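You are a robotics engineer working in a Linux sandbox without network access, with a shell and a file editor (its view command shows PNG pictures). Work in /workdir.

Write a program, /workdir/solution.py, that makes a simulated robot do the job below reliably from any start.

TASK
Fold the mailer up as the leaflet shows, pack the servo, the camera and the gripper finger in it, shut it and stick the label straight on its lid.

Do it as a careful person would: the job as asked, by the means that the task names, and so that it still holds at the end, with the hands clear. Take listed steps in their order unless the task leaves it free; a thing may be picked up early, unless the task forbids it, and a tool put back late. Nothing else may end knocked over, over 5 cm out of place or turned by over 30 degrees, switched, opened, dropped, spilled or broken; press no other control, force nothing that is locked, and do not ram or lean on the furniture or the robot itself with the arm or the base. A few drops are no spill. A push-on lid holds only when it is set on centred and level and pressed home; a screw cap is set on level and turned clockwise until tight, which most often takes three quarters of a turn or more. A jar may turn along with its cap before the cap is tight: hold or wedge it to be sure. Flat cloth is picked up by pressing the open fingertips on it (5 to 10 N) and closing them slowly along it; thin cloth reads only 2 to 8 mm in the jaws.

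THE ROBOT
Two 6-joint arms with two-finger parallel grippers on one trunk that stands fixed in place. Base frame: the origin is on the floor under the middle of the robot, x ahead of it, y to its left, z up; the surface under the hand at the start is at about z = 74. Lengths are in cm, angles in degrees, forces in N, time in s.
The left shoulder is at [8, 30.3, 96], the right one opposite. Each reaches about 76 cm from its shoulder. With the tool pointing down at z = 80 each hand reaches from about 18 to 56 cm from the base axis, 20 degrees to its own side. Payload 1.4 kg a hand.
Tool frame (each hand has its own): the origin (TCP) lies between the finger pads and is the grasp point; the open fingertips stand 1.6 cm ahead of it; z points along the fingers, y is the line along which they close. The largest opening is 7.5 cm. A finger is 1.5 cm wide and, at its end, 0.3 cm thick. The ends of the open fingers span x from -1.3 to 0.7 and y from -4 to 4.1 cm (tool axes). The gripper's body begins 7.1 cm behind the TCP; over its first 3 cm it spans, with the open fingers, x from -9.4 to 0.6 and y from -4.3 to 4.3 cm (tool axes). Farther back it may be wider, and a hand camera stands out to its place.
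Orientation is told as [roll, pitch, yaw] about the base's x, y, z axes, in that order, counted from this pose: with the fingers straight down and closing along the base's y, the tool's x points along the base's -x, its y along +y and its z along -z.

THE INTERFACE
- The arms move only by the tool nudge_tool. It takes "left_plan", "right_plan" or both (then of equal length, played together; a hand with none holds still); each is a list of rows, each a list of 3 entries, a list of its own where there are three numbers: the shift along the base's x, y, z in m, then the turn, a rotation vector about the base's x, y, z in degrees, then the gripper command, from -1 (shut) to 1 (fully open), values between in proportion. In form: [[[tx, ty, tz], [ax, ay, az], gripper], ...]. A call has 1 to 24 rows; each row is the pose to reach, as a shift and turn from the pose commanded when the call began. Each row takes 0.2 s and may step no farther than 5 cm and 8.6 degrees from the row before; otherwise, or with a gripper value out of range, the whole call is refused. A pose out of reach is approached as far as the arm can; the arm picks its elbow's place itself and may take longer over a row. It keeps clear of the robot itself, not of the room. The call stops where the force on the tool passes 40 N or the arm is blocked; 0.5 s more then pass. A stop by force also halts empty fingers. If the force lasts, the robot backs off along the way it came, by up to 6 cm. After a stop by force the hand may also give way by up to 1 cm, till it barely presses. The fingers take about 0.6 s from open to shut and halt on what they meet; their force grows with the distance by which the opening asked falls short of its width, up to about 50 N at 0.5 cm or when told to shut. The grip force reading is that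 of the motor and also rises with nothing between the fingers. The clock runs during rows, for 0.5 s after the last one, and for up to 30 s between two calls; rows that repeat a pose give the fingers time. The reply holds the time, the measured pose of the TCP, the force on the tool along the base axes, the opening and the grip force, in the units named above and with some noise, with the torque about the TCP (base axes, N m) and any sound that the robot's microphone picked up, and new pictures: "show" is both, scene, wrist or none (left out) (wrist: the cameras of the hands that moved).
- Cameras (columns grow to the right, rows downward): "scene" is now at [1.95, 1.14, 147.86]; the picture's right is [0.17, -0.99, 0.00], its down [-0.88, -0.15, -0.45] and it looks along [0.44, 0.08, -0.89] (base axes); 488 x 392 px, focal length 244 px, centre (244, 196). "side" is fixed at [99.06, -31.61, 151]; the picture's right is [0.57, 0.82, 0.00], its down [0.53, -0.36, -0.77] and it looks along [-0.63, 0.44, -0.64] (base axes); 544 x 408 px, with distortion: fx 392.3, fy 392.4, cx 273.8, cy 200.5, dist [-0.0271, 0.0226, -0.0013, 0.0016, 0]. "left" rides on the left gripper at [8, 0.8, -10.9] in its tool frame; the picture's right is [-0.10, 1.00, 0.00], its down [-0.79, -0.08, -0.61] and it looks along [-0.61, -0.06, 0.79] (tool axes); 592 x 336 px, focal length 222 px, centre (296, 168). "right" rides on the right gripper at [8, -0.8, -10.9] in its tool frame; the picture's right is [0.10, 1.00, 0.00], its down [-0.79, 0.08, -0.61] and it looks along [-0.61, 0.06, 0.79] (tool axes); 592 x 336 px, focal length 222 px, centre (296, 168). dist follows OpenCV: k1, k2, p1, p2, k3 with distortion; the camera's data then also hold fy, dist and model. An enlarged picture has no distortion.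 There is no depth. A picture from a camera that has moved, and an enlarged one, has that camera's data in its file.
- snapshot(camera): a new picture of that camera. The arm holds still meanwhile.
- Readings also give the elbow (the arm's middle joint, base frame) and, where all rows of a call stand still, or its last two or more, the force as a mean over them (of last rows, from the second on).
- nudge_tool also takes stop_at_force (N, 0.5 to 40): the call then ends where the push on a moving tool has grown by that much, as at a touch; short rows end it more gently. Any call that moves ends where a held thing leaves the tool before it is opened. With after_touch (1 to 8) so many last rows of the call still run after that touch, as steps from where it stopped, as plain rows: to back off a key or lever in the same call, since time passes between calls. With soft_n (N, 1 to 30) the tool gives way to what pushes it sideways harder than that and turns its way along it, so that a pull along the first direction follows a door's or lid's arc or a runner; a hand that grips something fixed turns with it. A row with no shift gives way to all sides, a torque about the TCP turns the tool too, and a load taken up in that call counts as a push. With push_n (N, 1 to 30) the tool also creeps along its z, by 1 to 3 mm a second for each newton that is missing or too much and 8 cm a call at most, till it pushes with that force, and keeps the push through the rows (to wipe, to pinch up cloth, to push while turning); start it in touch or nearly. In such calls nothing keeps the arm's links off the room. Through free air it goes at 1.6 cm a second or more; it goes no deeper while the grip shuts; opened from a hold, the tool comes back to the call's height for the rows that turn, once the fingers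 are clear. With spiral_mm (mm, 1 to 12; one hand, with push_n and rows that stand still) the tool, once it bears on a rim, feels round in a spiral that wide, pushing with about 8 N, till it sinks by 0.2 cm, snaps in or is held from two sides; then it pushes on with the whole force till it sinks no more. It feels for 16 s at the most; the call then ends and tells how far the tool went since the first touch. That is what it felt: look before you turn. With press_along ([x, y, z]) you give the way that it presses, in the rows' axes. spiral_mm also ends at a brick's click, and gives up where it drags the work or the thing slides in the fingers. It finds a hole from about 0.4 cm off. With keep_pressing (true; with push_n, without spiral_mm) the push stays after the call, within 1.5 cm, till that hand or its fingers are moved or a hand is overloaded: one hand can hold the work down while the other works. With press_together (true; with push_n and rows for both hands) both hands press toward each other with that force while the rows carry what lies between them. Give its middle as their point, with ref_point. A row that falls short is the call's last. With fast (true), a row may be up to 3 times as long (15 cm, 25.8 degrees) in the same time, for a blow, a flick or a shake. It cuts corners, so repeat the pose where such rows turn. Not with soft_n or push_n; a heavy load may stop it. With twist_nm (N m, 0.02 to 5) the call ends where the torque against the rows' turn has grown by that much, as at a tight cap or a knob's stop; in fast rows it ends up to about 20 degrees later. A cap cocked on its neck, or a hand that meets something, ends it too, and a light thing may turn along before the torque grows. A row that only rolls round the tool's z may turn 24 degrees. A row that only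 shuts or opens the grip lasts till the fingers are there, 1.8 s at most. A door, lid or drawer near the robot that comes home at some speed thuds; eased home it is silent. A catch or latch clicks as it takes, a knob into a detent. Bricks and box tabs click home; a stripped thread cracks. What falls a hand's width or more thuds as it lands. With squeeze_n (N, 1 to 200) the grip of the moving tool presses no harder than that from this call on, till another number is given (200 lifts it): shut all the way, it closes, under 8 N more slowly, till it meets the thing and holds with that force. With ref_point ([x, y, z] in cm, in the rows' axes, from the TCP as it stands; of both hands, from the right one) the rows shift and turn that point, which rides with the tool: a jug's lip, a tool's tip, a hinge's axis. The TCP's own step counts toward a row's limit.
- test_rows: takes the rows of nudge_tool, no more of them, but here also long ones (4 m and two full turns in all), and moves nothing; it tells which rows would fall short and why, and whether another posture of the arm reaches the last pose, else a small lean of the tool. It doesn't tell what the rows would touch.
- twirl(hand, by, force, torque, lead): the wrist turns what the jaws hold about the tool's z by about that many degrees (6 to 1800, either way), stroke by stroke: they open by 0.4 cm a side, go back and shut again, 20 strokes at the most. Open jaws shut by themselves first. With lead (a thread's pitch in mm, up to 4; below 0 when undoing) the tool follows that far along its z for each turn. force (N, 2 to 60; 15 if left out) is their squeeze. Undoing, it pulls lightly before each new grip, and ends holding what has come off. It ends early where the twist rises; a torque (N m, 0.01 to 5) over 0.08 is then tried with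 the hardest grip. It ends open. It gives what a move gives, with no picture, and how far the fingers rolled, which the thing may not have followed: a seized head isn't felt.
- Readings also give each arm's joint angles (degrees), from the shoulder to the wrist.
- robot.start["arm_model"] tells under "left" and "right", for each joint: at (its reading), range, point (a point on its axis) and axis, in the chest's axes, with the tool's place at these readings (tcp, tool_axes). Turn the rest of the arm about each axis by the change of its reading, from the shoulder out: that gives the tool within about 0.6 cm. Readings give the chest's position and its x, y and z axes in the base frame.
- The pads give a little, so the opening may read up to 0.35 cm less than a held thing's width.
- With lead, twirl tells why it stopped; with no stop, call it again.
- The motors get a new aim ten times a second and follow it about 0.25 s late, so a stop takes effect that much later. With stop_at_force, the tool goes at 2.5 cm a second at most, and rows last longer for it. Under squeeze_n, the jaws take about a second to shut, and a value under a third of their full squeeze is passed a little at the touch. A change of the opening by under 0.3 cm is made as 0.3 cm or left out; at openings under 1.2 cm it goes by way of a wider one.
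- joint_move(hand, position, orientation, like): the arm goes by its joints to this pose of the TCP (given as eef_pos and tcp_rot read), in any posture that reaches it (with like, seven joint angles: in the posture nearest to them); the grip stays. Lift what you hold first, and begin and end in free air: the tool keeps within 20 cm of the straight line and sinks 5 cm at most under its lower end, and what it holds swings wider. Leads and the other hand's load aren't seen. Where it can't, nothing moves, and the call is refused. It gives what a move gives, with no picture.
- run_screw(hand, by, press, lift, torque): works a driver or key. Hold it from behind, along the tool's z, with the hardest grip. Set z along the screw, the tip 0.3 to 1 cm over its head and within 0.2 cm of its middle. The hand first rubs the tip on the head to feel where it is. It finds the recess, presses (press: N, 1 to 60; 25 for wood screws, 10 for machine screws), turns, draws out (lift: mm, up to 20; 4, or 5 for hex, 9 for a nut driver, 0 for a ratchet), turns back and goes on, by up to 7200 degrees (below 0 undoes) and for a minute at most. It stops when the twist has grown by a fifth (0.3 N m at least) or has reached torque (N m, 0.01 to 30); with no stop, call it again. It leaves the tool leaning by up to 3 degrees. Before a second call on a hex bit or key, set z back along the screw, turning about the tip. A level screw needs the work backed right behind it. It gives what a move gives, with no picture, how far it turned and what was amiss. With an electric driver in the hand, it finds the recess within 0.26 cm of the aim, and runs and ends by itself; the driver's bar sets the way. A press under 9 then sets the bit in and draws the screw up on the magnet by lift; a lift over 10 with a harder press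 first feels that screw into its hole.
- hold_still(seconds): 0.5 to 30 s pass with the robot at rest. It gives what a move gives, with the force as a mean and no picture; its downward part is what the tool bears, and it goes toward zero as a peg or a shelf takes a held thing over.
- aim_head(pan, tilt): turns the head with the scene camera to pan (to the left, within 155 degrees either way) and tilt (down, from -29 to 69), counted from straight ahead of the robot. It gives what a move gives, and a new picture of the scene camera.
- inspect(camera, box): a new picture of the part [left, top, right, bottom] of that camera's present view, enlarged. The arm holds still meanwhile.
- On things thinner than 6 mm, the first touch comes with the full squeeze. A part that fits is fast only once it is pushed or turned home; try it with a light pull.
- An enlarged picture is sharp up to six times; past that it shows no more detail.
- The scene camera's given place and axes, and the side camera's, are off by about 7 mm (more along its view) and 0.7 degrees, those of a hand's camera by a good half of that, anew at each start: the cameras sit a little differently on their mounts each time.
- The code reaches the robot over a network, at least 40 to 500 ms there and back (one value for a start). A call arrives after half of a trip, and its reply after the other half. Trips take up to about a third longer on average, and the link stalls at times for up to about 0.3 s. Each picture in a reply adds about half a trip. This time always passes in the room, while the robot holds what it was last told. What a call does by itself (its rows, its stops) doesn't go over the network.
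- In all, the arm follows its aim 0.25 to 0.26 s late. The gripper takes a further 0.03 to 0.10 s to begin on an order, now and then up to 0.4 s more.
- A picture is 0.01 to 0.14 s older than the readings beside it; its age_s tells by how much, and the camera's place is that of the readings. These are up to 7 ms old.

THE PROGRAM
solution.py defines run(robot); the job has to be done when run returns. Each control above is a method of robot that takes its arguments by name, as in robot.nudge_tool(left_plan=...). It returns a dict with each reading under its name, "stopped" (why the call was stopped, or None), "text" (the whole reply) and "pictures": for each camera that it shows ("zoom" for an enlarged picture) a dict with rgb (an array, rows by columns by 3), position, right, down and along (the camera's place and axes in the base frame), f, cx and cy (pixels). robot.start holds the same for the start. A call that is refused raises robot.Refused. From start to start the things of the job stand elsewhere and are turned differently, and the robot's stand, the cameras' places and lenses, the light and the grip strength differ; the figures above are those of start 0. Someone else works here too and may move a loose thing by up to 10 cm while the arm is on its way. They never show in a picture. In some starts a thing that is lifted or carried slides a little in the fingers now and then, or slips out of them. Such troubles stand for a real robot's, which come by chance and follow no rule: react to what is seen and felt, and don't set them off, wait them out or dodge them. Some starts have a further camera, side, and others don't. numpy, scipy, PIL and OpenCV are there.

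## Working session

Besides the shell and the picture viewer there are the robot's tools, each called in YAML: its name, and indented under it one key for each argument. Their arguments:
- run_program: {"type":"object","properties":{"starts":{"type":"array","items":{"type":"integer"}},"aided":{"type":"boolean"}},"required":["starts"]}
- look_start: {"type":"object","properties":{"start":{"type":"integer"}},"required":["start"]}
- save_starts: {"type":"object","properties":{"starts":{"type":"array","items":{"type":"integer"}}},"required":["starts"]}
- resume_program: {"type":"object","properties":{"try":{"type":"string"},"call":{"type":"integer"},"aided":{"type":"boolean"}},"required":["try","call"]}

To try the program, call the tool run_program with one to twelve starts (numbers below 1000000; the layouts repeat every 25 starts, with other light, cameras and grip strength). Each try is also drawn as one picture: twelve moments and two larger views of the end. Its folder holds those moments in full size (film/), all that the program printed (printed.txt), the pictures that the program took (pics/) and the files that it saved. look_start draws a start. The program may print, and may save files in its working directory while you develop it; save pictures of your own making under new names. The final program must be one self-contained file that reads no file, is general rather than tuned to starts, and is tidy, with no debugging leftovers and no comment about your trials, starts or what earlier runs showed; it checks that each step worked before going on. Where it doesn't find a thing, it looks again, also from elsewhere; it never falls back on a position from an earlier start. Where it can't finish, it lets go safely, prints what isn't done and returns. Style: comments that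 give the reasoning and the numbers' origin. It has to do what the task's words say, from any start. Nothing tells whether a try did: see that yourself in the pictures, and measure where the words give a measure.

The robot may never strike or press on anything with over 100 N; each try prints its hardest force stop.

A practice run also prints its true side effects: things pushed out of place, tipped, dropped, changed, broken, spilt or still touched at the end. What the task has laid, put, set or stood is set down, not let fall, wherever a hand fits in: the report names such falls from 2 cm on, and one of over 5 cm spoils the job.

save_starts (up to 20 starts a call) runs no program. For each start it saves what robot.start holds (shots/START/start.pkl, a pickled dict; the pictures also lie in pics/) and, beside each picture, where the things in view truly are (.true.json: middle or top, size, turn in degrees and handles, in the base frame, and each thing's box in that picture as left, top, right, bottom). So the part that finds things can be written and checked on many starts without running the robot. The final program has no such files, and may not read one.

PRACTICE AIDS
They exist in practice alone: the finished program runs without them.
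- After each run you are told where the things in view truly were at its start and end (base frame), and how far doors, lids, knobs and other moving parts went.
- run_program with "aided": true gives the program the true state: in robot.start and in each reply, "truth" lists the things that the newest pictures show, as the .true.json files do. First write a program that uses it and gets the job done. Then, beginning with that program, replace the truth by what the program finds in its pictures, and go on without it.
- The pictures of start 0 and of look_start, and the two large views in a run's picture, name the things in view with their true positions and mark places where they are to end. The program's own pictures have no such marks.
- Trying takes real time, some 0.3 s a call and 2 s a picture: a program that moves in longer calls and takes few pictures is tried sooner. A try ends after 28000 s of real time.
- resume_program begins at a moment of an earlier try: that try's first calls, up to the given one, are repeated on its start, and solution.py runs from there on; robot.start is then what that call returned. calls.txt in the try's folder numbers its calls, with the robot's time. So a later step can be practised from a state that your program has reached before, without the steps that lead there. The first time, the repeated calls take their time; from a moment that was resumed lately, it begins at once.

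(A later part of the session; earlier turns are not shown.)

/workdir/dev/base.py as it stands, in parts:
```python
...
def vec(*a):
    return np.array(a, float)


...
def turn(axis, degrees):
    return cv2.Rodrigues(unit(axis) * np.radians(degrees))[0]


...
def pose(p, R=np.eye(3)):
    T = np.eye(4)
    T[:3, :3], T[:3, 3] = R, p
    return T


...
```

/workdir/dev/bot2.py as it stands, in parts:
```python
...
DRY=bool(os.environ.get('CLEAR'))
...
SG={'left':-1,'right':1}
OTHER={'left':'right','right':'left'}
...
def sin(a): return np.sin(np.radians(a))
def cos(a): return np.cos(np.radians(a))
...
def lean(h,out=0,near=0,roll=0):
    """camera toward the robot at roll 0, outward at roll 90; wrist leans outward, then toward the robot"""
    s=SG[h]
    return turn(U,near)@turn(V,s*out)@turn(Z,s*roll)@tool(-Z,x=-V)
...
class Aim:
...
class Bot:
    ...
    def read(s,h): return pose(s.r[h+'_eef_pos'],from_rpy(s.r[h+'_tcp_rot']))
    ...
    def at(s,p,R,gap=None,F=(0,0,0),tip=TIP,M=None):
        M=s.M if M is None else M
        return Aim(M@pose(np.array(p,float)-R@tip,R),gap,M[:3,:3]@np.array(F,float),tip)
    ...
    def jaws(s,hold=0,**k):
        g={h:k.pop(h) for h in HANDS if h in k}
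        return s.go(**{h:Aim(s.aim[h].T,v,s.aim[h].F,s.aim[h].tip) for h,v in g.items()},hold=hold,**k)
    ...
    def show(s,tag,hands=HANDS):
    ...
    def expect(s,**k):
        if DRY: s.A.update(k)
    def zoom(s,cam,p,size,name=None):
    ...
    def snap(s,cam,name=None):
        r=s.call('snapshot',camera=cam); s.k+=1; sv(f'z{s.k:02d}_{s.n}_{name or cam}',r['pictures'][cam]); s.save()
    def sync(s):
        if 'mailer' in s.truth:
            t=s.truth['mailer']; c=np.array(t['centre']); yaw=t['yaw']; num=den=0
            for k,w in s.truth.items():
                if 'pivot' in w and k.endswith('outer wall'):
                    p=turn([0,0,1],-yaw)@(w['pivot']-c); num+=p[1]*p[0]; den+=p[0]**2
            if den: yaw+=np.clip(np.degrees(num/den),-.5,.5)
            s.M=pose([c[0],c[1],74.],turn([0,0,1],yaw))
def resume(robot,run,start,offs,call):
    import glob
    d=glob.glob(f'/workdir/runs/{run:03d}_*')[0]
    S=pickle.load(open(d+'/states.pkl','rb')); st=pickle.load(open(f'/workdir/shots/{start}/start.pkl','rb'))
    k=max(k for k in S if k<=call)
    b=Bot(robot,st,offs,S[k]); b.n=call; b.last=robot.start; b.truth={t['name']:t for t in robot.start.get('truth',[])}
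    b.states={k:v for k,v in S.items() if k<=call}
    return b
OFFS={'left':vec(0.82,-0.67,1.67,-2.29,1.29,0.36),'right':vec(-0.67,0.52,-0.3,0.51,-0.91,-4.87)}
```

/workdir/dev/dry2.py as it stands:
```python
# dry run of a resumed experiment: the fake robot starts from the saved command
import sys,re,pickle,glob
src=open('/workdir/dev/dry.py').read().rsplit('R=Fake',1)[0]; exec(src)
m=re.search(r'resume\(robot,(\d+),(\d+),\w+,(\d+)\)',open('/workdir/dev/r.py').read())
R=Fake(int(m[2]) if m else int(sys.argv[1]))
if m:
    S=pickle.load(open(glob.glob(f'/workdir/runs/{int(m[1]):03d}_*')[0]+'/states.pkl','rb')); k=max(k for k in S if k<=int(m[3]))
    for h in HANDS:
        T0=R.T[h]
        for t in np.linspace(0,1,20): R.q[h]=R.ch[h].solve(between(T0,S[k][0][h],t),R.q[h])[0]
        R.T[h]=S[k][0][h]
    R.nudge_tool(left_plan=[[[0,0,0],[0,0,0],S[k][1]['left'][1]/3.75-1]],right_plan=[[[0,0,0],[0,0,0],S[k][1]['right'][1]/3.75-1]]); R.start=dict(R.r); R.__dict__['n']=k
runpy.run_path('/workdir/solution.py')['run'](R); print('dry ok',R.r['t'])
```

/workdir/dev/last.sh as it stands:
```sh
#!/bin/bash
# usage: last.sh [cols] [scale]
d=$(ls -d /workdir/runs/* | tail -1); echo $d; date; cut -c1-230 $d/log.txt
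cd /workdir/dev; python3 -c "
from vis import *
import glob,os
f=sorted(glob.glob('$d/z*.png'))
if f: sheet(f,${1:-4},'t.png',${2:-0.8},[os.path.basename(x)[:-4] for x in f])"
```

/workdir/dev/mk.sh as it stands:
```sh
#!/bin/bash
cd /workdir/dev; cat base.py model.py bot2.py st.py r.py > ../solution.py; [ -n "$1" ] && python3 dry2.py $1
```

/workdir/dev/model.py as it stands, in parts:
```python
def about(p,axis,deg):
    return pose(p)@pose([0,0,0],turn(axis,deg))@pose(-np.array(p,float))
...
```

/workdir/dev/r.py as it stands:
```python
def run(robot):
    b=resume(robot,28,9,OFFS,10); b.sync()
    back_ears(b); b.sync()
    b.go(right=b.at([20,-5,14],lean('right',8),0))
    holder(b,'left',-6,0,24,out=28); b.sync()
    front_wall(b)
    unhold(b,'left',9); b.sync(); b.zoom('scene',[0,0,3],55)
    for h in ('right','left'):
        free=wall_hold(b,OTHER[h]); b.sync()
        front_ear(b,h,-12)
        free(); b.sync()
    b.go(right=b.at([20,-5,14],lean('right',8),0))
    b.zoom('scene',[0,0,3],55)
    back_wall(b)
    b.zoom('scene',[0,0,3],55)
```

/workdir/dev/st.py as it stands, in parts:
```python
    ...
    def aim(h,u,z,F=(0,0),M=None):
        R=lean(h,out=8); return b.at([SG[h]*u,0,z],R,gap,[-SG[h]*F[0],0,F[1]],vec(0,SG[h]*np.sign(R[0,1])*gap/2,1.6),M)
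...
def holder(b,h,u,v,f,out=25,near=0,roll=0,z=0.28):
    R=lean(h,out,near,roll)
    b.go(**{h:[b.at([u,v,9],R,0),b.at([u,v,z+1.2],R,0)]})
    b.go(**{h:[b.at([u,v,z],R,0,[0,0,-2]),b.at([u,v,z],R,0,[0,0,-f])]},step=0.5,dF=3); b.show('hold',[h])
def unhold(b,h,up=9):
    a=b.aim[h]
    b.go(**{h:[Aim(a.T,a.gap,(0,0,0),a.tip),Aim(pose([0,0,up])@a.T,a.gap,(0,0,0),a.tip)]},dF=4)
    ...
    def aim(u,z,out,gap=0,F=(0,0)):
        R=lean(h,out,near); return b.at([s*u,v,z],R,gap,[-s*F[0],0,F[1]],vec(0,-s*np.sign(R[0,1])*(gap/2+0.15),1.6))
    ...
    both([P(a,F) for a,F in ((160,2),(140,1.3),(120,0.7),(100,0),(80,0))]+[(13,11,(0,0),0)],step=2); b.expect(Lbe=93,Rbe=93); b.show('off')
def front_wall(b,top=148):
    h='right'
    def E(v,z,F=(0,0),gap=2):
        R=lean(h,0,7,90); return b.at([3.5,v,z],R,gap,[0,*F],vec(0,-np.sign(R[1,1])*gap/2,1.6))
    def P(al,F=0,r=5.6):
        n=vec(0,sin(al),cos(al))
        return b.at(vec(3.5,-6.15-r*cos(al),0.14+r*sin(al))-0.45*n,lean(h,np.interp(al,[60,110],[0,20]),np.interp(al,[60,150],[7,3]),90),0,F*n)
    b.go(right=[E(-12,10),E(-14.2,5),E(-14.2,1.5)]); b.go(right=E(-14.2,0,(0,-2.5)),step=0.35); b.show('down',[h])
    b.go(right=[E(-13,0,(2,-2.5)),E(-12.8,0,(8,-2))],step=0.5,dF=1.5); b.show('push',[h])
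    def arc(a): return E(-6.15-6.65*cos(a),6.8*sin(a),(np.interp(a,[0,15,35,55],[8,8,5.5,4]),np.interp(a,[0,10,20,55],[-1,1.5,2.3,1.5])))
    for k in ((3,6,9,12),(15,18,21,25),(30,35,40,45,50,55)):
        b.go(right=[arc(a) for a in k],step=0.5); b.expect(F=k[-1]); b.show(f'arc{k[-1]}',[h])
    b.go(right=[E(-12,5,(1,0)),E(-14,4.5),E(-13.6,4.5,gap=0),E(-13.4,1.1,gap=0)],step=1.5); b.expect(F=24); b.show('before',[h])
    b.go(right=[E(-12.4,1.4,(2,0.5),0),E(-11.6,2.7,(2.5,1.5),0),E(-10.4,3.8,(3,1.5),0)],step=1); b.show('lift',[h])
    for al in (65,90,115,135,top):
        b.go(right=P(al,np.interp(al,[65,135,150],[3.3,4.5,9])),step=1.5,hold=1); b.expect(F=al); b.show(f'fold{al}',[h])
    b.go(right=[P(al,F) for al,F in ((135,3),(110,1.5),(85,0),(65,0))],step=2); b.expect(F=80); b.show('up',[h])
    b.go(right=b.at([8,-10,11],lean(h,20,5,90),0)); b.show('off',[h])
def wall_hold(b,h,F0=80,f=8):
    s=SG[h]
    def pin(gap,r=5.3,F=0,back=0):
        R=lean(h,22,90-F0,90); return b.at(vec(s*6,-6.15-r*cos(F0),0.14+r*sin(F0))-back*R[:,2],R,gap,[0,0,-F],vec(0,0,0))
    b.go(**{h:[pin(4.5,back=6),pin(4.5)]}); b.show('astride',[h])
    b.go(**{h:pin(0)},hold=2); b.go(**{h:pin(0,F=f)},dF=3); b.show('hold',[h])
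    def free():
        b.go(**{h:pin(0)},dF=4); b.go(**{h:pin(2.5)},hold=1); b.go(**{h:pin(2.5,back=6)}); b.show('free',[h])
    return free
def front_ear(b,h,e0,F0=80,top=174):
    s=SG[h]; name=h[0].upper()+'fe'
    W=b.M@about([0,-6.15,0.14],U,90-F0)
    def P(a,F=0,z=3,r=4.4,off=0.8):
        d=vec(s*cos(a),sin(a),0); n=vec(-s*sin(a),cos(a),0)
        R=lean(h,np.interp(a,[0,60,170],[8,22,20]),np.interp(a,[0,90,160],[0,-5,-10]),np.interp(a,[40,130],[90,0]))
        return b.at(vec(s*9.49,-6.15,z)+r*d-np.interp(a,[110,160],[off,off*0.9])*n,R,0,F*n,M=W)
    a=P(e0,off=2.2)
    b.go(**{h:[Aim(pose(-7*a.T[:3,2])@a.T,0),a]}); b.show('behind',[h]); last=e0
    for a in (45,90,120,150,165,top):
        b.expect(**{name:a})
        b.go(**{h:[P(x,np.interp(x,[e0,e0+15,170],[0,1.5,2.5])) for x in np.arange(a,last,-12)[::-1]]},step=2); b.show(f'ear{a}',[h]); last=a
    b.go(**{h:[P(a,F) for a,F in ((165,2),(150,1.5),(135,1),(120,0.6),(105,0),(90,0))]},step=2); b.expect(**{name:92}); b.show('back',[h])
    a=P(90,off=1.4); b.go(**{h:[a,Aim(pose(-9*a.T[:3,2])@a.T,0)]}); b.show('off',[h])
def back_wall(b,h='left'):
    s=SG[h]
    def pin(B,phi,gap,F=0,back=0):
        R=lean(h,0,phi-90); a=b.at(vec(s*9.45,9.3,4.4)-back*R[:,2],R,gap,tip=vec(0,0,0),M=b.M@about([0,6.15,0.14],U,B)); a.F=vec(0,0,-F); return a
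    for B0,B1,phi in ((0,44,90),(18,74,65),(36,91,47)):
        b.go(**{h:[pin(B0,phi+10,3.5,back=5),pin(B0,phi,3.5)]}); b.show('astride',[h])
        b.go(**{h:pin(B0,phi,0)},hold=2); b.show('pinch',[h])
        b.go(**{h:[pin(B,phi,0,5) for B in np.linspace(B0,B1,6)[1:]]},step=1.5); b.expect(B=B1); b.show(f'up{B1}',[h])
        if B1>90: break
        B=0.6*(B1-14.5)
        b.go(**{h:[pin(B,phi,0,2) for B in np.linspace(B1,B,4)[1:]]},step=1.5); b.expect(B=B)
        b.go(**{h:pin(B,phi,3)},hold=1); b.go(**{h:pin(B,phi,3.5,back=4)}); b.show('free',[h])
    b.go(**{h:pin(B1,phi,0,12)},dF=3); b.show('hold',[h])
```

```bash
cd /workdir/dev && python3 - <<'E'
s=open('st.py').read()
a=s.index("def front_wall"); e=s.index("def wall_hold")
s=s[:a]+'''def front_wall(b,top=148):
    h='right'; u=2.2
    def E(v,z,F=(0,0),gap=2):
        R=lean(h,0,7,90); return b.at([u,v,z],R,gap,[0,*F],vec(0,-np.sign(R[1,1])*gap/2,1.6))
    def P(al,F=0,r=5.6):
        n=vec(0,sin(al),cos(al))
        return b.at(vec(np.interp(al,[60,110],[u,4.5]),-6.15-r*cos(al),0.14+r*sin(al))-0.45*n,lean(h,np.interp(al,[60,110],[0,25]),np.interp(al,[60,150],[7,3]),90),0,F*n)
    H=b.aim['left']
    def go(pts,**k): b.go(right=pts,left=[Aim(H.T,0,H.F-0.8*a.F*vec(1,1,0)) for a in pts],**k)
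    b.go(right=[E(-12,10),E(-14.2,5),E(-14.2,1.5)]); b.go(right=E(-14.2,0,(0,-2.5)),step=0.35); b.show('down')
    go([E(-13,0,(2,-2.5)),E(-12.8,0,(14,-2))],step=0.5,dF=1.5); b.show('push')
    def arc(a): return E(-6.15-6.65*cos(a),6.8*sin(a),(np.interp(a,[0,15,25,35,50],[14,14,11,8,6]),np.interp(a,[0,10,20,50],[-1,0.5,1,0.5])))
    for k in ((3,6,9,12),(15,18,21,25),(30,35,40,45,50)):
        go([arc(a) for a in k],step=0.5); b.expect(F=k[-1]); b.show(f'arc{k[-1]}')
    go([E(-12,4.5,(1,0)),E(-14,4.5)],step=1.5); b.go(right=[E(-13.6,4.5,gap=0),E(-13.5,0.7,gap=0)],step=1.5); b.expect(F=20); b.show('before',[h])
    b.go(right=[E(-12.6,0.9,(2.5,0.5),0),E(-11.7,2.5,(3,1.5),0),E(-10.4,3.8,(3,1.5),0)],step=1); b.show('lift',[h])
    b.go(right=[P(al,F) for al,F in ((65,3.3),(90,3.5))],step=1.5); b.expect(F=90); b.show('fold90',[h])
    b.go(right=[P(al,F) for al,F in ((70,1),(55,0))]+[E(-11,9,gap=0)],step=2); b.expect(F=45)
    unhold(b,'left',3); b.sync(); holder(b,'left',-6,1.5,22,out=30)
    b.go(right=[E(-12,6,gap=0),P(40)],step=1.5)
    for al in (65,90,115,135,top):
        b.go(right=P(al,np.interp(al,[65,135,150],[2,4.5,9])),step=1.5,hold=1); b.expect(F=al); b.show(f'fold{al}',[h])
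    b.go(right=[P(al,F) for al,F in ((135,3),(110,1.5),(85,0),(65,0))],step=2); b.expect(F=80); b.show('up',[h])
    b.go(right=b.at([8,-10,11],lean(h,20,5,90),0)); b.show('off',[h])
'''+s[e:]
# one pass is enough if the hands clear
a=s.index("    b.go(right=[P(al,F) for al,F in ((65,3.3),(90,3.5))]"); e=s.index("    for al in (65,90,115,135,top):")
s=s[:a]+s[e:]
s=s.replace("[65,135,150],[2,4.5,9]","[65,135,150],[3.3,4.5,9]")
open('st.py','w').write(s)
open('r.py','w').write('''def run(robot):
    b=resume(robot,39,9,OFFS,23); b.sync()
    holder(b,'left',-2.5,4,26,out=36,near=-8); b.sync()
    front_wall(b)
    unhold(b,'left',9); b.sync(); b.zoom('scene',[0,0,3],55)
    if not DRY and b.A.get('F',0)<60: return
    for h in ('right','left'):
        free=wall_hold(b,OTHER[h]); b.sync()
        front_ear(b,h,-12)
        free(); b.sync()
    b.go(right=b.at([20,-5,14],lean('right',8),0))
    b.zoom('scene',[0,0,3],55)
''')
E
sed -i 's/if not DRY and b.A.get(.F.,0)<60/if b.truth and b.A.get("F",0)<60/' r.py
./mk.sh; CLEAR=1 python3 dry2.py 9 | cut -c1-190 | grep -E "body|w5|w4|cam|motor|fore|HANDS|UNRE|dry|rror|be"
```

```text
hold l ['fa-floor 0.6', 'fa-B 0.7', 'fa-Lbe 0.8', 'fa-table 0.7', 'body-Lbe 0.3'] [22. 59. 79. 35. 54. 26.]
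down l ['fa-floor 0.6', 'fa-B 0.7', 'fa-Lbe 0.8', 'fa-table 0.7', 'body-Lbe 0.3'] [22. 59. 79. 35. 54. 26.]
NEAR 28 (2.9, 'cam', 'body')
push l ['fa-floor 0.6', 'fa-B 0.7', 'fa-Lbe 0.8', 'fa-table 0.7', 'body-Lbe 0.3'] [22. 59. 79. 35. 54. 26.]
arc12 l ['fa-floor 0.6', 'fa-B 0.7', 'fa-Lbe 0.8', 'fa-table 0.7', 'body-Lbe 0.3'] [22. 59. 79. 35. 54. 26.]
arc25 l ['fa-floor 0.6', 'fa-B 0.7', 'fa-Lbe 0.8', 'fa-table 0.7', 'body-Lbe 0.3'] [22. 59. 79. 35. 54. 26.]
arc50 l ['fa-floor 0.6', 'fa-B 0.7', 'fa-Lbe 0.8', 'fa-table 0.7', 'body-Lbe 0.3'] [22. 59. 79. 35. 54. 26.]
before r ['fb-F 0.6'] [ 62.  36. 111.  30.  96. -27.]
NEAR 43 (2.8, 'w5', 'body')
NEAR 44 (2.8, 'w5', 'body')
NEAR 45 (2.3, 'w5', 'body')
behind r [] [ 43.  15. 139.  13.  91. -47.]
NEAR 58 (2.3, 'fb', 'body')
NEAR 59 (2.3, 'fb', 'body')
behind l [] [ 43.  16. 137.  14.  91. -48.]
dry ok 84.30000000000003
```

```bash
cd /workdir/dev && sed -i "s/holder(b,'left',-2.5,4,26,out=36,near=-8)/holder(b,'left',-2.5,3,26,out=30,near=0)/" r.py && ./mk.sh; CLEAR=1 python3 dry2.py 9 | cut -c1-190 | grep -E "body|w5|w4|cam|motor|fore|HANDS|UNRE|dry|rror" | head
```

```text
hold l ['body-Lbe 0.3'] [25. 51. 90. 26. 63. 28.]
down l ['body-Lbe 0.3'] [25. 51. 90. 26. 63. 28.]
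NEAR 28 (2.3, 'cam', 'body')
push l ['body-Lbe 0.3'] [25. 51. 90. 26. 63. 28.]
   HANDS (1.6, 'cam', 'body')
NEAR 29 (2.8, 'fore', 'body')
arc12 l ['body-Lbe 0.3'] [25. 51. 90. 26. 63. 28.]
   HANDS (1.3, 'cam', 'body')
arc25 l ['body-Lbe 0.3'] [25. 51. 90. 26. 63. 28.]
   HANDS (0.9, 'cam', 'body')
```

resume_program:
  try: "039_start9"
  call: 23
  aided: true

```text
start 9: the program ran to its end; ended at 144 s after 52 calls; force stops 0; side effects: none; picture: runs/040_start9/film.png
truly, at the start (base frame, cm): mailer middle [41.5, -2.2, 74.1], turned -100.0 degrees; servo middle [28.5, 40.4, 74.9], turned 28.0 degrees; mailer inside top [41.9, -2.3, 74.3], turned -100.0 degrees; camera middle [27.8, 25.1, 74.9], turned 112.0 degrees; gripper finger middle [45.3, 44.8, 74.9], turned 16.0 degrees; label middle [33.0, -38.2, 81.5], turned -105.0 degrees; mailer left front ear middle [34.4, 11.6, 74.1], turned to -0.0 degrees (shut 90.0, open 0.0); label feeder middle [37.1, -39.3, 77.7], turned -105.0 degrees; mailer left inner wall middle [45.2, 18.1, 74.1], turned to 0.0 degrees (shut 90.0, open 0.0); mailer left wall top middle [44.5, 14.5, 74.1], turned to 0.0 degrees (shut 90.0, open 0.0); mailer left outer wall middle [43.9, 10.8, 74.1], turned to 0.0 degrees (shut 90.0, open 0.0); mailer front wall middle [32.1, -0.5, 74.1], turned to 0.0 degrees (shut 90.0, open 0.0); mailer left back ear middle [53.0, 8.2, 74.1], turned to 0.0 degrees (shut 90.0, open 0.0); mailer right inner wall middle [37.8, -22.5, 74.1], turned to 0.0 degrees (shut 90.0, open 0.0); mailer right wall top middle [38.5, -18.9, 74.1], turned to 0.0 degrees (shut 90.0, open 0.0); mailer back wall middle [50.9, -3.9, 74.1], turned to -0.0 degrees (shut 90.0, open 0.0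)
truly, at the end (base frame, cm): mailer middle [41.3, -1.0, 74.2], turned -90.0 degrees; servo middle [28.5, 40.4, 74.9], turned 28.0 degrees; mailer inside top [41.7, -1.0, 74.3], turned -90.0 degrees; camera middle [27.8, 25.1, 74.9], turned 112.0 degrees; gripper finger middle [45.3, 44.8, 74.9], turned 16.0 degrees; label middle [33.0, -38.2, 81.5], turned -105.0 degrees; mailer left front ear middle [35.6, 11.1, 77.6], turned to 23.8 degrees (shut 90.0, open 0.0); mailer left inner wall middle [41.4, 18.8, 76.4], turned to 42.1 degrees (shut 90.0, open 0.0); mailer right inner wall middle [41.2, -20.7, 76.5], turned to 42.7 degrees (shut 90.0, open 0.0); mailer left outer wall middle [41.4, 12.3, 74.2], turned to 0.1 degrees (shut 90.0, open 0.0); mailer left wall top middle [41.4, 16.0, 74.2], turned to 0.7 degrees (shut 90.0, open 0.0); mailer right front ear middle [37.1, -10.1, 78.0], turned to 96.0 degrees (shut 90.0, open 0.0); mailer right wall top middle [41.2, -17.9, 74.2], turned to 0.9 degrees (shut 90.0, open 0.0); mailer right outer wall middle [41.3, -14.2, 74.2], turned to 0.2 degrees (shut 90.0, open 0.0); mailer front wall middle [34.4, -0.9, 77.4], turned to 76.9 degrees (shut 90.0, open 0.0); mailer left back ear middle [50.8, 8.6, 76.9], turned to 88.2 degrees (shut 90.0, open 0.0)
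truly, parts that move: mailer left front ear turns from 90 (shut) to 0 (open) degrees: -0 at the start, -14.9 to 50.1 on the way, 23.8 at the end; mailer left inner wall turns from 90 (shut) to 0 (open) degrees: 0 at the start, 0 to 42.9 on the way, 42.1 at the end; mailer left wall top turns from 90 (shut) to 0 (open) degrees: 0 at the start, 0 to 0.8 on the way, 0.7 at the end; mailer left outer wall turns from 90 (shut) to 0 (open) degrees: 0 at the start, 0 to 0.3 on the way, 0.1 at the end; mailer front wall turns from 90 (shut) to 0 (open) degrees: 0 at the start, 0 to 142.3 on the way, 76.9 at the end; mailer left back ear turns from 90 (shut) to 0 (open) degrees: 0 at the start, 0 to 170.5 on the way, 88.2 at the end; mailer right inner wall turns from 90 (shut) to 0 (open) degrees: 0 at the start, 0 to 43.6 on the way, 42.7 at the end; mailer right wall top turns from 90 (shut) to 0 (open) degrees: 0 at the start, 0 to 1.1 on the way, 0.9 at the end
```

```bash
cd /workdir/dev && ./last.sh 3 0.9 | sed 's/ L[ti]=[0-9.]*//g; s/ R[ti]=[0-9.]*//g; s/ .be=[0-9.]*//g'
```

```text
/workdir/runs/040_start9
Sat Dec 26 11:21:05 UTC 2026
25 hold  l[-3.3  2.4 -0.4] e[-0.8 -0.6 -0.7] F[-0. -2. 28.] g0.00 M=[38.6, -0.5, 74.1],-91.0,0
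27 down  l[-3.3  2.4 -0.4] e[-0.8 -0.6 -0.7] F[-1. -1. 27.] g0.00 r[  2.3 -14.3   0.1] e[ 0.1 -0.1  0.1] F[-0. -0.  6.] g2.00 M=[38.6, -0.5, 74.1],-91.0,0
28 push  l[-3.5  1.6 -0.8] e[-1.  -1.3 -1.1] F[-0. 12. 26.] g0.00 r[  2.3 -12.5   0.2] e[0.1 0.3 0.2] F[ -1. -15.   3.] g2.13 M=[38.6, -0.5, 74.1],-91.0,0
29 arc12  l[-3.5  1.7 -0.8] e[-1.  -1.3 -1.1] F[-0. 12. 26.] g0.00 r[  2.4 -12.3   1.2] e[ 0.2  0.3 -0.2] F[  2. -13.  -2.] g2.12 F=7.5 M=[38.7, -0.5, 74.1],-91.0,0
30 arc25  l[-3.4  1.8 -0.8] e[-0.9 -1.2 -1.1] F[-0.  7. 27.] g0.00 r[  2.5 -11.9   2.9] e[0.3 0.3 0. ] F[ -1. -11.  -2.] g2.11 F=22.1 M=[38.7, -0.5, 74.1],-90.0,0
31 arc50  l[-3.4  2.  -0.8] e[-0.9 -1.  -1. ] F[-1.  4. 27.] g0.00 r[ 1.2 -6.7  6.4] e[-1.   3.7  1.2] F[ 0. -0. -1.] g2.00 F=7.3 M=[38.7, -0.6, 74.1],-90.0,0
33 before  r[  2.2 -13.5   0.6] e[-0.  -0.  -0.1] F[ 0. -1.  1.] g0.00 F=7.3 M=[38.7, -0.6, 74.1],-90.0,0
34 lift  r[  2.3 -11.8   3.5] e[ 0.1 -1.4 -0.3] F[-2. -5. -2.] g0.00 F=33.3 M=[38.7, -0.6, 74.1],-90.0,0
35 fold65  r[  2.3 -10.4   5. ] e[-0.1 -1.5  0. ] F[ 0. -5. -0.] g0.00 F=50.8 M=[38.7, -0.6, 74.1],-90.0,0
36 fold90  r[ 2.5 -5.6  6.4] e[-1.1  1.   0.6] F[-2. -2.  0.] g0.00 F=94.8 M=[38.8, -0.6, 74.1],-90.0,0
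37 fold115  r[ 3.5 -3.4  5.8] e[-1.   0.8  0.4] F[-3. -2.  0.] g0.00 F=116.8 M=[38.8, -0.6, 74.1],-90.0,0
38 fold135  r[ 3.9 -1.9  4.6] e[-0.6  0.6  0.2] F[-1. -3.  4.] g0.00 F=135 Lfe=-1.3 Rfe=-1.3 M=[38.8, -0.6, 74.1],-90.0,0
39 fold148  r[ 4.  -1.4  3.9] e[-0.5  0.3  0.4] F[-0. -5.  8.] g0.00 F=142.3 Lfe=-14.9 Rfe=-14.9 M=[38.8, -0.6, 74.1],-90.0,0
40 up  r[ 2.5 -8.9  4.8] e[ 0.1  0.  -0.2] F[ 2. -1.  1.] g0.00 F=76.5 Lfe=-2.3 Rfe=-2.3 M=[38.8, -0.6, 74.1],-90.0,0
41 off  r[ 7.9 -9.8 10.7] e[-0.1  0.2 -0.3] F[-1.  1. -0.] g0.00 F=76.5 Lfe=-2.3 Rfe=-2.3 M=[38.8, -0.6, 74.1],-90.0,0
43 pic 1 None F=76.5 Lfe=-2.3 Rfe=-2.3 M=[38.7, -0.6, 74.2],-90.0,0
44 astride  l[-6.3 -7.2  5.3] e[-0.3 -0.1 -0. ] F[-1. -1. -0.] g4.47 F=76.5 Lfe=-2.3 Rfe=-2.3 M=[38.7, -0.6, 74.2],-90.0,0
46 hold  l[-6.2 -6.9  5.4] e[-0.2  0.1  0. ] F[-2. -1. 11.] g0.26 F=78.5 Lfe=-2.3 Rfe=-2.3 M=[39.1, -0.6, 74.2],-90.0,0
47 behind  r[13.7 -9.6  2. ] e[ 0.3  0.1 -0.4] F[-1. -0.  1.] g0.00 F=78.5 Lfe=-2.3 Rfe=-2.3 M=[39.1, -0.6, 74.2],-90.0,0
48 ear45  r[13.1 -5.8  2.9] e[-0.  -1.7 -0.5] F[ 2. -5. -0.] g0.00 F=77.8 Lfe=-2.3 Rfe=26.5 M=[40.0, -0.1, 74.2],-86.0,0
49 ear90  r[ 9.6 -2.7  3.8] e[-0.7 -0.4  0.1] F[ 2. -3.  0.] g0.00 F=77.7 Lfe=-2.3 Rfe=97.7 M=[40.0, 0.0, 74.2],-86.0,0
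50 ear120  r[ 7.6 -3.1  3.6] e[-0.3 -0.6 -0.1] F[ 2. -1.  0.] g0.00 F=77.6 Lfe=-2.3 Rfe=134.5 M=[40.0, 0.0, 74.2],-86.0,0
51 ear150  r[ 5.7 -4.5  3.6] e[-0.3 -0.7  0.1] F[1. 0. 1.] g0.00 F=77.5 Lfe=-2.3 Rfe=171.7 M=[40.0, 0.0, 74.2],-86.0,0
52 ear165  r[ 5.1 -4.6  3.3] e[-0.4  0.2  0. ] F[-0.  6. -0.] g0.00 F=77.4 Lfe=-2.3 Rfe=172 M=[40.0, -0.1, 74.2],-87.0,0
53 ear174  r[ 4.9 -4.7  3.3] e[-0.3  0.8  0.2] F[-0.  4.  0.] g0.00 F=77.3 Lfe=-2.3 Rfe=172 M=[40.0, -0.1, 74.2],-87.0,0
54 back  r[10.5 -2.3  3.6] e[ 0.2  0.1 -0.2] F[-0.  2. -1.] g0.00 F=77.3 Lfe=-2.3 Rfe=96.1 M=[39.9, -0.1, 74.2],-87.0,0
55 off  r[14.  -3.  12.2] e[-0.2  0.1  0.1] F[ 1. -0. -1.] g0.00 F=77.3 Lfe=-2.2 Rfe=96.1 M=[39.9, -0.1, 74.2],-87.0,0
58 free  l[-8.4 -8.2 10.9] e[-0.2 -0.2  0. ] F[ 1.  0. -1.] g2.46 F=76.8 Lfe=-2.2 Rfe=96.1 M=[39.9, -0.3, 74.2],-88.0,0
59 astride  r[ 5.9 -7.2  5.1] e[-0.1 -0.1 -0.3] F[ 2. -2.  0.] g4.51 F=76.8 Lfe=-2.2 Rfe=96.1 M=[39.9, -0.3, 74.2],-88.0,0
61 hold  r[ 5.7 -7.   5.1] e[-0.3  0.1 -0.2] F[1. 1. 9.] g0.22 F=79.7 Lfe=-2.2 Rfe=96.1 M=[40.2, -0.3, 74.1],-88.0,0
62 behind  l[-13.4  -9.8   2.4] e[-0.1 -0.1  0. ] F[ 0. -0.  1.] g0.00 F=79.6 Lfe=-2.2 Rfe=96.1 M=[40.2, -0.3, 74.2],-88.0,0
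63 ear45  l[-12.8  -5.8   2.9] e[ 0.4 -1.7 -0.5] F[ 1. -4. -1.] g0.00 F=78.6 Lfe=13.7 Rfe=96.1 M=[41.2, -0.8, 74.2],-92.0,0
64 ear90  l[-10.6  -5.7   3.8] e[-0.3 -3.4  0.1] F[-2. -6.  4.] g0.00 F=77.7 Lfe=50.1 Rfe=96.1 M=[42.0, -1.4, 74.2],-93.0,0
65 ear120  l[-9.6 -6.9  4.3] e[-1.6 -4.4  0.7] F[-6. -7.  8.] g0.00 F=77.7 Lfe=28.6 Rfe=96.1 M=[42.1, -1.5, 74.2],-94.0,0
66 ear150  l[-9.2 -7.2  4.5] e[-3.1 -3.4  1.1] F[-11.  -3.  14.] g0.00 F=77.5 Lfe=22 Rfe=96.1 M=[42.1, -1.5, 74.2],-93.0,0
67 ear165  l[-9.2 -7.3  4.5] e[-3.7 -2.5  1.2] F[-11.   1.  14.] g0.00 F=77.3 Lfe=23.1 Rfe=96.1 M=[42.1, -1.5, 74.2],-93.0,0
68 ear174  l[-9.2 -7.3  4.4] e[-4.  -1.8  1.2] F[-11.   1.  15.] g0.00 F=77.2 Lfe=24.7 Rfe=96.1 M=[42.1, -1.5, 74.2],-93.0,0
69 back  l[-10.7  -5.5   3.7] e[-0.4 -3.2 -0. ] F[ 0. -3.  2.] g0.00 F=77.5 Lfe=47.9 Rfe=96.1 M=[42.1, -1.6, 74.2],-94.0,0
70 off  l[-13.7  -3.4  12.1] e[ 0.5 -0.3 -0. ] F[ 1.  1. -0.] g0.00 F=77.3 Lfe=23.8 Rfe=96.1 M=[42.1, -1.5, 74.2],-93.0,0
73 free  r[ 8.3 -8.1 10.9] e[ 0.1 -0.   0.1] F[-2. -0. -0.] g2.53 F=76.9 Lfe=23.8 Rfe=96 M=[41.3, -1.0, 74.2],-90.0,0
75 pic 2 None F=76.9 Lfe=23.8 Rfe=96 M=[41.3, -1.0, 74.2],-90.0,0
```

View /workdir/dev/t.png

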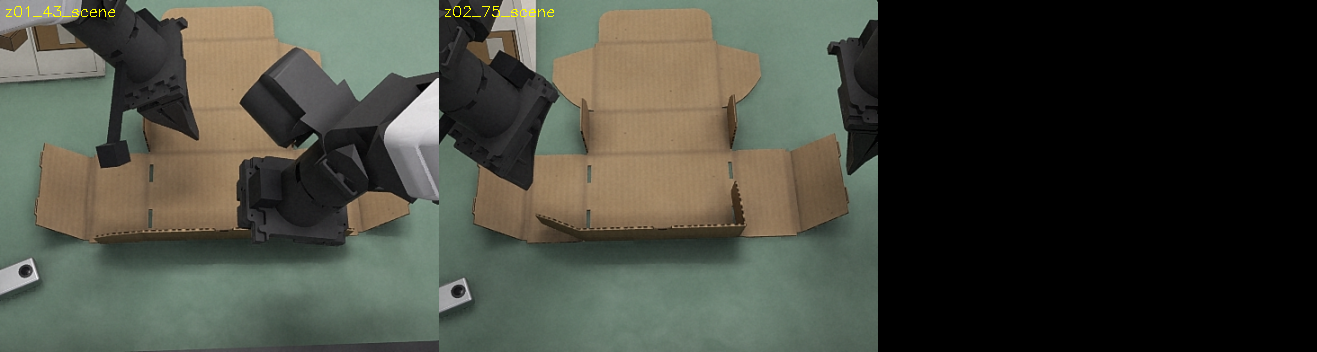

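```bash
cd /workdir/dev && python3 - <<'E'
s=open('st.py').read()
s=s.replace("def wall_hold(b,h,F0=80,f=8):","def wall_hold(b,h,F0=79,f=10,goal=None):")
s=s.replace("b.go(**{h:pin(0)},hold=2); b.go(**{h:pin(0,F=f)},dF=3); b.show('hold',[h])","""b.go(**{h:pin(0)},hold=2)
    if goal is not None: b.M=goal; b.go(**{h:pin(0)},step=1,ang=2,hold=1)
    b.go(**{h:pin(0,F=f)},dF=3); b.show('hold',[h])""")
s=s.replace("def P(a,F=0,z=3,r=4.4,off=0.8):","def P(a,F=0,z=3.6,r=4.0,off=0.9):").replace("np.interp(a,[0,60,170],[8,22,20]),np.interp(a,[0,90,160],[0,-5,-10]),np.interp(a,[40,130],[90,0])","np.interp(a,[0,90,170],[32,30,20]),np.interp(a,[0,90,160],[0,-5,-10]),np.interp(a,[60,140],[90,0])")
s=s.replace("for a in (45,90,120,150,165,top):","for a in (45,90,130,top):").replace("F0=80,top=174","F0=79,top=168")
s=s.replace("((0,44,90),(18,74,65),(36,91,47))","((0,44,90),(14,72,68),(27,95,52))").replace("B=0.6*(B1-14.5)","B=0.46*(B1-13)")
s+='''def side_wall(b,h,near=22,v=-1):
    s=SG[h]; k=h[0].upper()
    def pin(to,ab,gap,F=(0,0),back=0):
        r=3.9+back
        u,z=9.83+7.4*cos(to)+r*cos(ab),0.15+7.4*sin(to)+r*sin(ab)
        R=lean(h,90-ab); n=R[:,1]*np.sign(R[0,1]); R=turn(n,near)@R
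        return b.at([s*u,v,z],R,gap,[-s*F[0],0,F[1]])
    b.go(**{h:[pin(0,65,5,back=7),pin(0,58,5,back=-0.8)]}); b.show('astride',[h])
    b.go(**{h:pin(0,62,0,back=-0.5)},hold=2); b.show('pinch',[h])
    for to,ab in ((20,72),(45,85),(70,100),(85,112)):
        b.go(**{h:pin(to,ab,0,(2.5*sin(to),2.5*cos(to)),-0.5)},step=1.5); b.expect(**{k+'o':to,k+'i':ab-to}); b.show(f'up{to}',[h])
    b.zoom('scene',[s*9,0,4],30)
    b.go(**{h:pin(55,90,0)},step=1.5); b.jaws(**{h:3}); b.go(**{h:pin(55,90,3,back=5)}); b.expect(**{k+'o':44,k+'i':38}); b.show('free',[h])
def tuck(b,h,near=22,v=-1):
    s=SG[h]; k=h[0].upper()
    def tips(I,O,F=(0,0)):
        I,O=np.array(I),np.array(O); d=O-I; m=(I+O)/2
        R=lean(h,np.degrees(np.arctan2(-d[1],d[0]))); n=R[:,1]*np.sign(R[0,1]); R=turn(n,near)@R
        return b.at([s*m[0],v,m[1]],R,min(7.5,np.hypot(*d)),[-s*F[0],0,F[1]])
    def go(tag,pts,**k): b.go(**{h:[tips(*p) for p in pts]},**k); b.show(tag,[h])
    go('behind',[((18,16),(25,14)),((17.5,9.5),(24.5,7.5))])
    go('push',[((12,10.5),(18.3,6.4),(1,0))],step=1.5); b.expect(**{k+'o':85,k+'i':40})
    go('push',[((7,10.8),(12.7,6),(2,0))],step=1.5)
    for psi,O,F in ((150,(10.6,4.6),(3,-1)),(180,(10,4.2),(3,-3)),(200,(10,3.8),(3,-3)),(220,(10,3.3),(3,-2.5)),(240,(10,3),(2.5,-2)),(255,(10,2.8),(2,-1.5)),(265,(10,2.7),(1,-1))):
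        I=9.5+4.3*cos(psi)+0.2*sin(psi),6.9+4.3*sin(psi)-0.2*cos(psi)
        b.expect(**{k+'o':90,k+'t':(psi-90)/2,k+'i':(psi-90)/2})
        go(f'over{psi}',[(I,O,F)],step=1,hold=1)
        if psi in (200,240): b.snap(h)
    b.zoom('scene',[s*9,0,4],30)
    R=lean(h,0,near)
    b.go(**{h:b.at([s*9.5,v,2.5],R,0,[-s*0.5,0,-2])},hold=3); b.show('squeeze',[h])
    b.snap(h)
    b.go(**{h:b.at([s*9.5,v,2.5],R,3)},hold=3); b.show('open',[h])
    b.go(**{h:b.at([s*9.5,v-4,12],R,3)},hold=3); b.show('off',[h])
    b.zoom('scene',[s*9,0,4],30)
'''
open('st.py','w').write(s)
open('r.py','w').write('''def run(robot):
    b=resume(robot,40,9,OFFS,58); b.sync()
    free=wall_hold(b,'right',goal=pose([38,0,74],turn(Z,-90))); b.sync()
    front_ear(b,'left',-3)
    free(); b.sync()
    b.go(right=b.at([20,-5,14],lean('right',8),0))
    back_wall(b); b.sync()
    b.zoom('scene',[0,0,3],55)
    side_wall(b,'right'); b.sync()
    tuck(b,'right')
''')
E
./mk.sh; CLEAR=1 python3 dry2.py 9 | cut -c1-190 | grep -E "body|w5|w4|cam|motor|fore|HANDS|UNRE|dry|rror"
```

```text
NEAR 59 (2.3, 'fb', 'body')
NEAR 60 (2.3, 'fb', 'body')
NEAR 61 (1.8, 'fb', 'body')
   HANDS (1.8, 'fa', 'body')
up44 l ['fa-Lbe 0.2', 'fb-Lbe 0.2', 'cam-F 0.4', 'cam-Lfe 0.5'] [ 35.  28. 125. -11. 114.  27.]
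up95 l ['fa-Lfe 0.1', 'fa-Lbe 0.1', 'fb-Lfe 0.1', 'fb-Lbe 0.1', 'body-Lfe 0.1', 'cam-table -0.0', 'stalk-F 0.6', 'stalk-Lfe 0.7'] [ 43.  32. 142. -42. 125.  27.]
hold l ['fa-Lfe 0.1', 'fa-Lbe 0.1', 'fb-Lfe 0.1', 'fb-Lbe 0.1', 'body-Lfe 0.1', 'cam-table -0.0', 'stalk-F 0.6', 'stalk-Lfe 0.7'] [ 43.  32. 142. -42. 125.  27.]
up70 r ['fa-lid 0.2', 'fa-tuck 0.2', 'fa-Rw 0.7', 'fa-Ri 0.1', 'fb-Ri 0.1', 'body-tuck 0.0'] [ 37.  20. 109.  38. 111.  33.]
up85 r ['fa-lid 0.1', 'fa-tuck 0.1', 'fa-Ri 0.1', 'fb-lid 0.2', 'fb-tuck 0.1', 'fb-Ri 0.1', 'body-tuck 0.1'] [ 45.  32.  93.  53. 121.  40.]
over150 r ['fa-Rw 0.1', 'body-Rw 0.7'] [ 17.  20. 140. -20.  59.  38.]
over180 r ['fa-lid 0.1', 'fa-Rw 0.1', 'fb-Rw 0.3', 'body-Rw 0.2'] [ 24.  19. 135.  -8.  74.  36.]
over200 r ['fa-lid 0.0', 'fa-Rw 0.1', 'fb-Rw 0.1', 'body-lid 0.2', 'body-Rw 0.3'] [ 29.  20. 130.  -0.  83.  35.]
over220 r ['fa-lid 0.1', 'fa-Rw 0.1', 'fb-Rw 0.0', 'body-lid 0.3', 'body-Rw 0.4'] [ 32.  23. 126.   5.  90.  34.]
over240 r ['fa-lid 0.1', 'fa-Rw 0.5', 'fb-Rw 0.1', 'fb-Ro 0.5', 'fb-Rt 0.6', 'body-lid 0.4', 'body-Rw 0.4', 'w5-tuck 0.5'] [ 35.  25. 122.  12.  98.  34.]
over255 r ['fa-lid 0.1', 'fa-Rfe 0.7', 'fa-Rw 0.5', 'fa-Ri 0.5', 'fb-Rbe 0.6', 'fb-Rw 0.1', 'fb-Ro 0.2', 'fb-Rt 0.2', 'body-lid 0.5', 'body-Rw 0.5', 'w5-tuck 0.4'] [ 37.  28. 119.  16. 103. 
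over265 r ['fa-lid 0.1', 'fa-Rfe 0.1', 'fa-Rw 0.4', 'fa-Rt 0.5', 'fa-Ri 0.2', 'fb-lid 0.7', 'fb-Rfe 0.7', 'fb-Rbe 0.3', 'fb-Rw 0.1', 'fb-Ro 0.0', 'fb-Rt 0.1', 'fb-Ri 0.6', 'body-lid 0.5', 'b
open r ['fa-lid 0.1', 'fa-Rw 0.7', 'fb-Rw 0.1', 'body-lid 0.5', 'body-Rw 0.5', 'w5-tuck 0.4'] [ 36.  28. 119.  15. 103.  34.]
dry ok 80.19999999999997
```

```bash
cd /workdir/dev && python3 - <<'E'
s=open('st.py').read()
a=s.index("def back_wall"); e=s.index("def side_wall")
s=s[:a]+'''def back_wall(b,mid=42,top=92):
    def pin(h,B,phi,gap,F=0,back=0):
        R=lean(h,0,phi-90); a=b.at(vec(SG[h]*9.45,9.5,4.3)-back*R[:,2],R,gap,tip=vec(0,0,0),M=b.M@about([0,6.15,0.14],U,B)); a.F=vec(0,0,-F); return a
    def take(h,B,phi):
        b.go(**{h:[pin(h,B,phi+8,3.5,back=5),pin(h,B,phi,3.5)]}); b.show('astride',[h])
        b.go(**{h:pin(h,B,phi,0)},hold=2); b.show('pinch',[h])
    take('right',0,90)
    b.go(right=[pin('right',B,90,0,4) for B in np.linspace(0,mid,6)[1:]],step=1.5); b.expect(B=mid); b.show('mid')
    take('left',mid,47)
    b.go(right=pin('right',mid,90,3),left=pin('left',mid,47,0,4),hold=1); b.go(right=[pin('right',mid,70,3.5,back=6),b.at([20,-3,14],lean('right',15,15),3.5)])
    b.go(left=[pin('left',B,47,0,5) for B in np.linspace(mid,top,6)[1:]],step=1.5); b.expect(B=90); b.show('up')
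    b.go(left=pin('left',top,47,0,12),dF=3); b.show('hold')
'''+s[e:]
s=s.replace("near=22,v=-1","near=30,v=-1.5")
open('st.py','w').write(s)
E
./mk.sh; CLEAR=1 python3 dry2.py 9 | cut -c1-190 | grep -E "body|w5|w4|cam|motor|fore|HANDS|UNRE|dry|rror|lid|Rw"
```

```text
NEAR 59 (2.3, 'fb', 'body')
NEAR 60 (2.3, 'fb', 'body')
NEAR 61 (1.8, 'fb', 'body')
   HANDS (1.8, 'fa', 'body')
mid r ['fa-Rbe 0.2', 'fb-Rbe 0.2', 'cam-F 0.5', 'cam-Rfe 0.7'] [ 34.  29. 122.  -7. 112.  27.]
up l ['fa-Lfe 0.2', 'fa-Lbe 0.1', 'fb-Lfe 0.2', 'fb-Lbe 0.1', 'body-Lfe 0.7'] [ 40.  29. 136. -26. 119.  29.]
hold l ['fa-Lfe 0.2', 'fa-Lbe 0.1', 'fb-Lfe 0.2', 'fb-Lbe 0.1', 'body-Lfe 0.7'] [ 40.  29. 136. -26. 119.  29.]
NEAR 88 (2.3, 'w5', 'body')
   HANDS (0.3, 'w5', 'w5')
dry ok 70.9
```

```bash
cd /workdir/dev && sed -i 's/((20,72),(45,85),(70,100),(85,112))/((20,70),(45,82),(62,92),(76,100))/; s/pin(55,90,0)},step=1.5); b.jaws(\*\*{h:3}); b.go(\*\*{h:pin(55,90,3,back=5)})/pin(48,85,0)},step=1.5); b.jaws(**{h:3}); b.go(**{h:pin(48,85,3,back=5)})/' st.py && ./mk.sh; CLEAR=1 python3 dry2.py 9 | cut -c1-190 | grep -E "body|w5|w4|cam|motor|fore|HANDS|UNRE|dry|rror|lid|Rw" | tail -3
```

```text
up l ['fa-Lfe 0.2', 'fa-Lbe 0.1', 'fb-Lfe 0.2', 'fb-Lbe 0.1', 'body-Lfe 0.7'] [ 40.  29. 136. -26. 119.  29.]
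hold l ['fa-Lfe 0.2', 'fa-Lbe 0.1', 'fb-Lfe 0.2', 'fb-Lbe 0.1', 'body-Lfe 0.7'] [ 40.  29. 136. -26. 119.  29.]
dry ok 70.70000000000002
```

resume_program:
  try: "040_start9"
  call: 58
  aided: true

```text
start 9: the program ran to its end; ended at 199 s after 54 calls; force stops 0; side effects: spares box left front ear is still touched; spares box left back ear is still touched; spares box right inner is still touched; picture: runs/041_start9/film.png
truly, at the start (base frame, cm): mailer middle [41.5, -2.2, 74.1], turned -100.0 degrees; servo middle [28.5, 40.4, 74.9], turned 28.0 degrees; mailer inside top [41.9, -2.3, 74.3], turned -100.0 degrees; camera middle [27.8, 25.1, 74.9], turned 112.0 degrees; gripper finger middle [45.3, 44.8, 74.9], turned 16.0 degrees; label middle [33.0, -38.2, 81.5], turned -105.0 degrees; mailer left front ear middle [34.4, 11.6, 74.1], turned to -0.0 degrees (shut 90.0, open 0.0); label feeder middle [37.1, -39.3, 77.7], turned -105.0 degrees; mailer left inner wall middle [45.2, 18.1, 74.1], turned to 0.0 degrees (shut 90.0, open 0.0); mailer left wall top middle [44.5, 14.5, 74.1], turned to 0.0 degrees (shut 90.0, open 0.0); mailer left outer wall middle [43.9, 10.8, 74.1], turned to 0.0 degrees (shut 90.0, open 0.0); mailer front wall middle [32.1, -0.5, 74.1], turned to 0.0 degrees (shut 90.0, open 0.0); mailer left back ear middle [53.0, 8.2, 74.1], turned to 0.0 degrees (shut 90.0, open 0.0); mailer right inner wall middle [37.8, -22.5, 74.1], turned to 0.0 degrees (shut 90.0, open 0.0); mailer right wall top middle [38.5, -18.9, 74.1], turned to 0.0 degrees (shut 90.0, open 0.0); mailer back wall middle [50.9, -3.9, 74.1], turned to -0.0 degrees (shut 90.0, open 0.0)
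truly, at the end (base frame, cm): mailer middle [39.1, 0.6, 74.3], turned -90.0 degrees; servo middle [28.5, 40.4, 74.9], turned 28.0 degrees; mailer inside top [39.5, 0.6, 74.5], turned -90.0 degrees; camera middle [27.8, 25.1, 74.9], turned 112.0 degrees; gripper finger middle [45.3, 44.8, 74.9], turned 16.0 degrees; label middle [33.0, -38.2, 81.5], turned -105.0 degrees; mailer left back ear middle [42.4, 10.0, 77.6], turned to 92.6 degrees (shut 90.0, open 0.0); mailer left outer wall middle [39.1, 13.9, 74.3], turned to 0.4 degrees (shut 90.0, open 0.0); mailer left front ear middle [34.8, 10.1, 78.0], turned to 91.7 degrees (shut 90.0, open 0.0); mailer right inner wall middle [38.8, -12.1, 83.8], turned to 46.3 degrees (shut 90.0, open 0.0); mailer left wall top middle [39.1, 17.6, 74.4], turned to 0.7 degrees (shut 90.0, open 0.0); mailer right front ear middle [34.7, -8.6, 78.0], turned to 95.8 degrees (shut 90.0, open 0.0); mailer right wall top middle [38.9, -13.0, 80.4], turned to 4.8 degrees (shut 90.0, open 0.0); mailer back wall middle [45.1, 0.6, 77.9], turned to 90.9 degrees (shut 90.0, open 0.0); mailer left inner wall middle [39.1, 20.4, 76.6], turned to 42.0 degrees (shut 90.0, open 0.0); mailer left lid wing middle [44.9, 11.9, 87.3], turned to 0.3 degrees (shut 90.0, open 0.0)
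truly, parts that move: mailer left front ear turns from 90 (shut) to 0 (open) degrees: -0 at the start, -14.9 to 172 on the way, 91.7 at the end; mailer left inner wall turns from 90 (shut) to 0 (open) degrees: 0 at the start, 0 to 42.2 on the way, 42 at the end; mailer left wall top turns from 90 (shut) to 0 (open) degrees: 0 at the start, 0 to 0.8 on the way, 0.7 at the end; mailer left outer wall turns from 90 (shut) to 0 (open) degrees: 0 at the start, 0 to 0.6 on the way, 0.4 at the end; mailer front wall turns from 90 (shut) to 0 (open) degrees: 0 at the start, 0 to 142.3 on the way, 76.6 at the end; mailer left back ear turns from 90 (shut) to 0 (open) degrees: 0 at the start, 0 to 92.8 on the way, 92.6 at the end; mailer right inner wall turns from 90 (shut) to 0 (open) degrees: 0 at the start, 0 to 62.3 on the way, 46.3 at the end; mailer right wall top turns from 90 (shut) to 0 (open) degrees: 0 at the start, -1.6 to 15.7 on the way, 4.8 at the end
```

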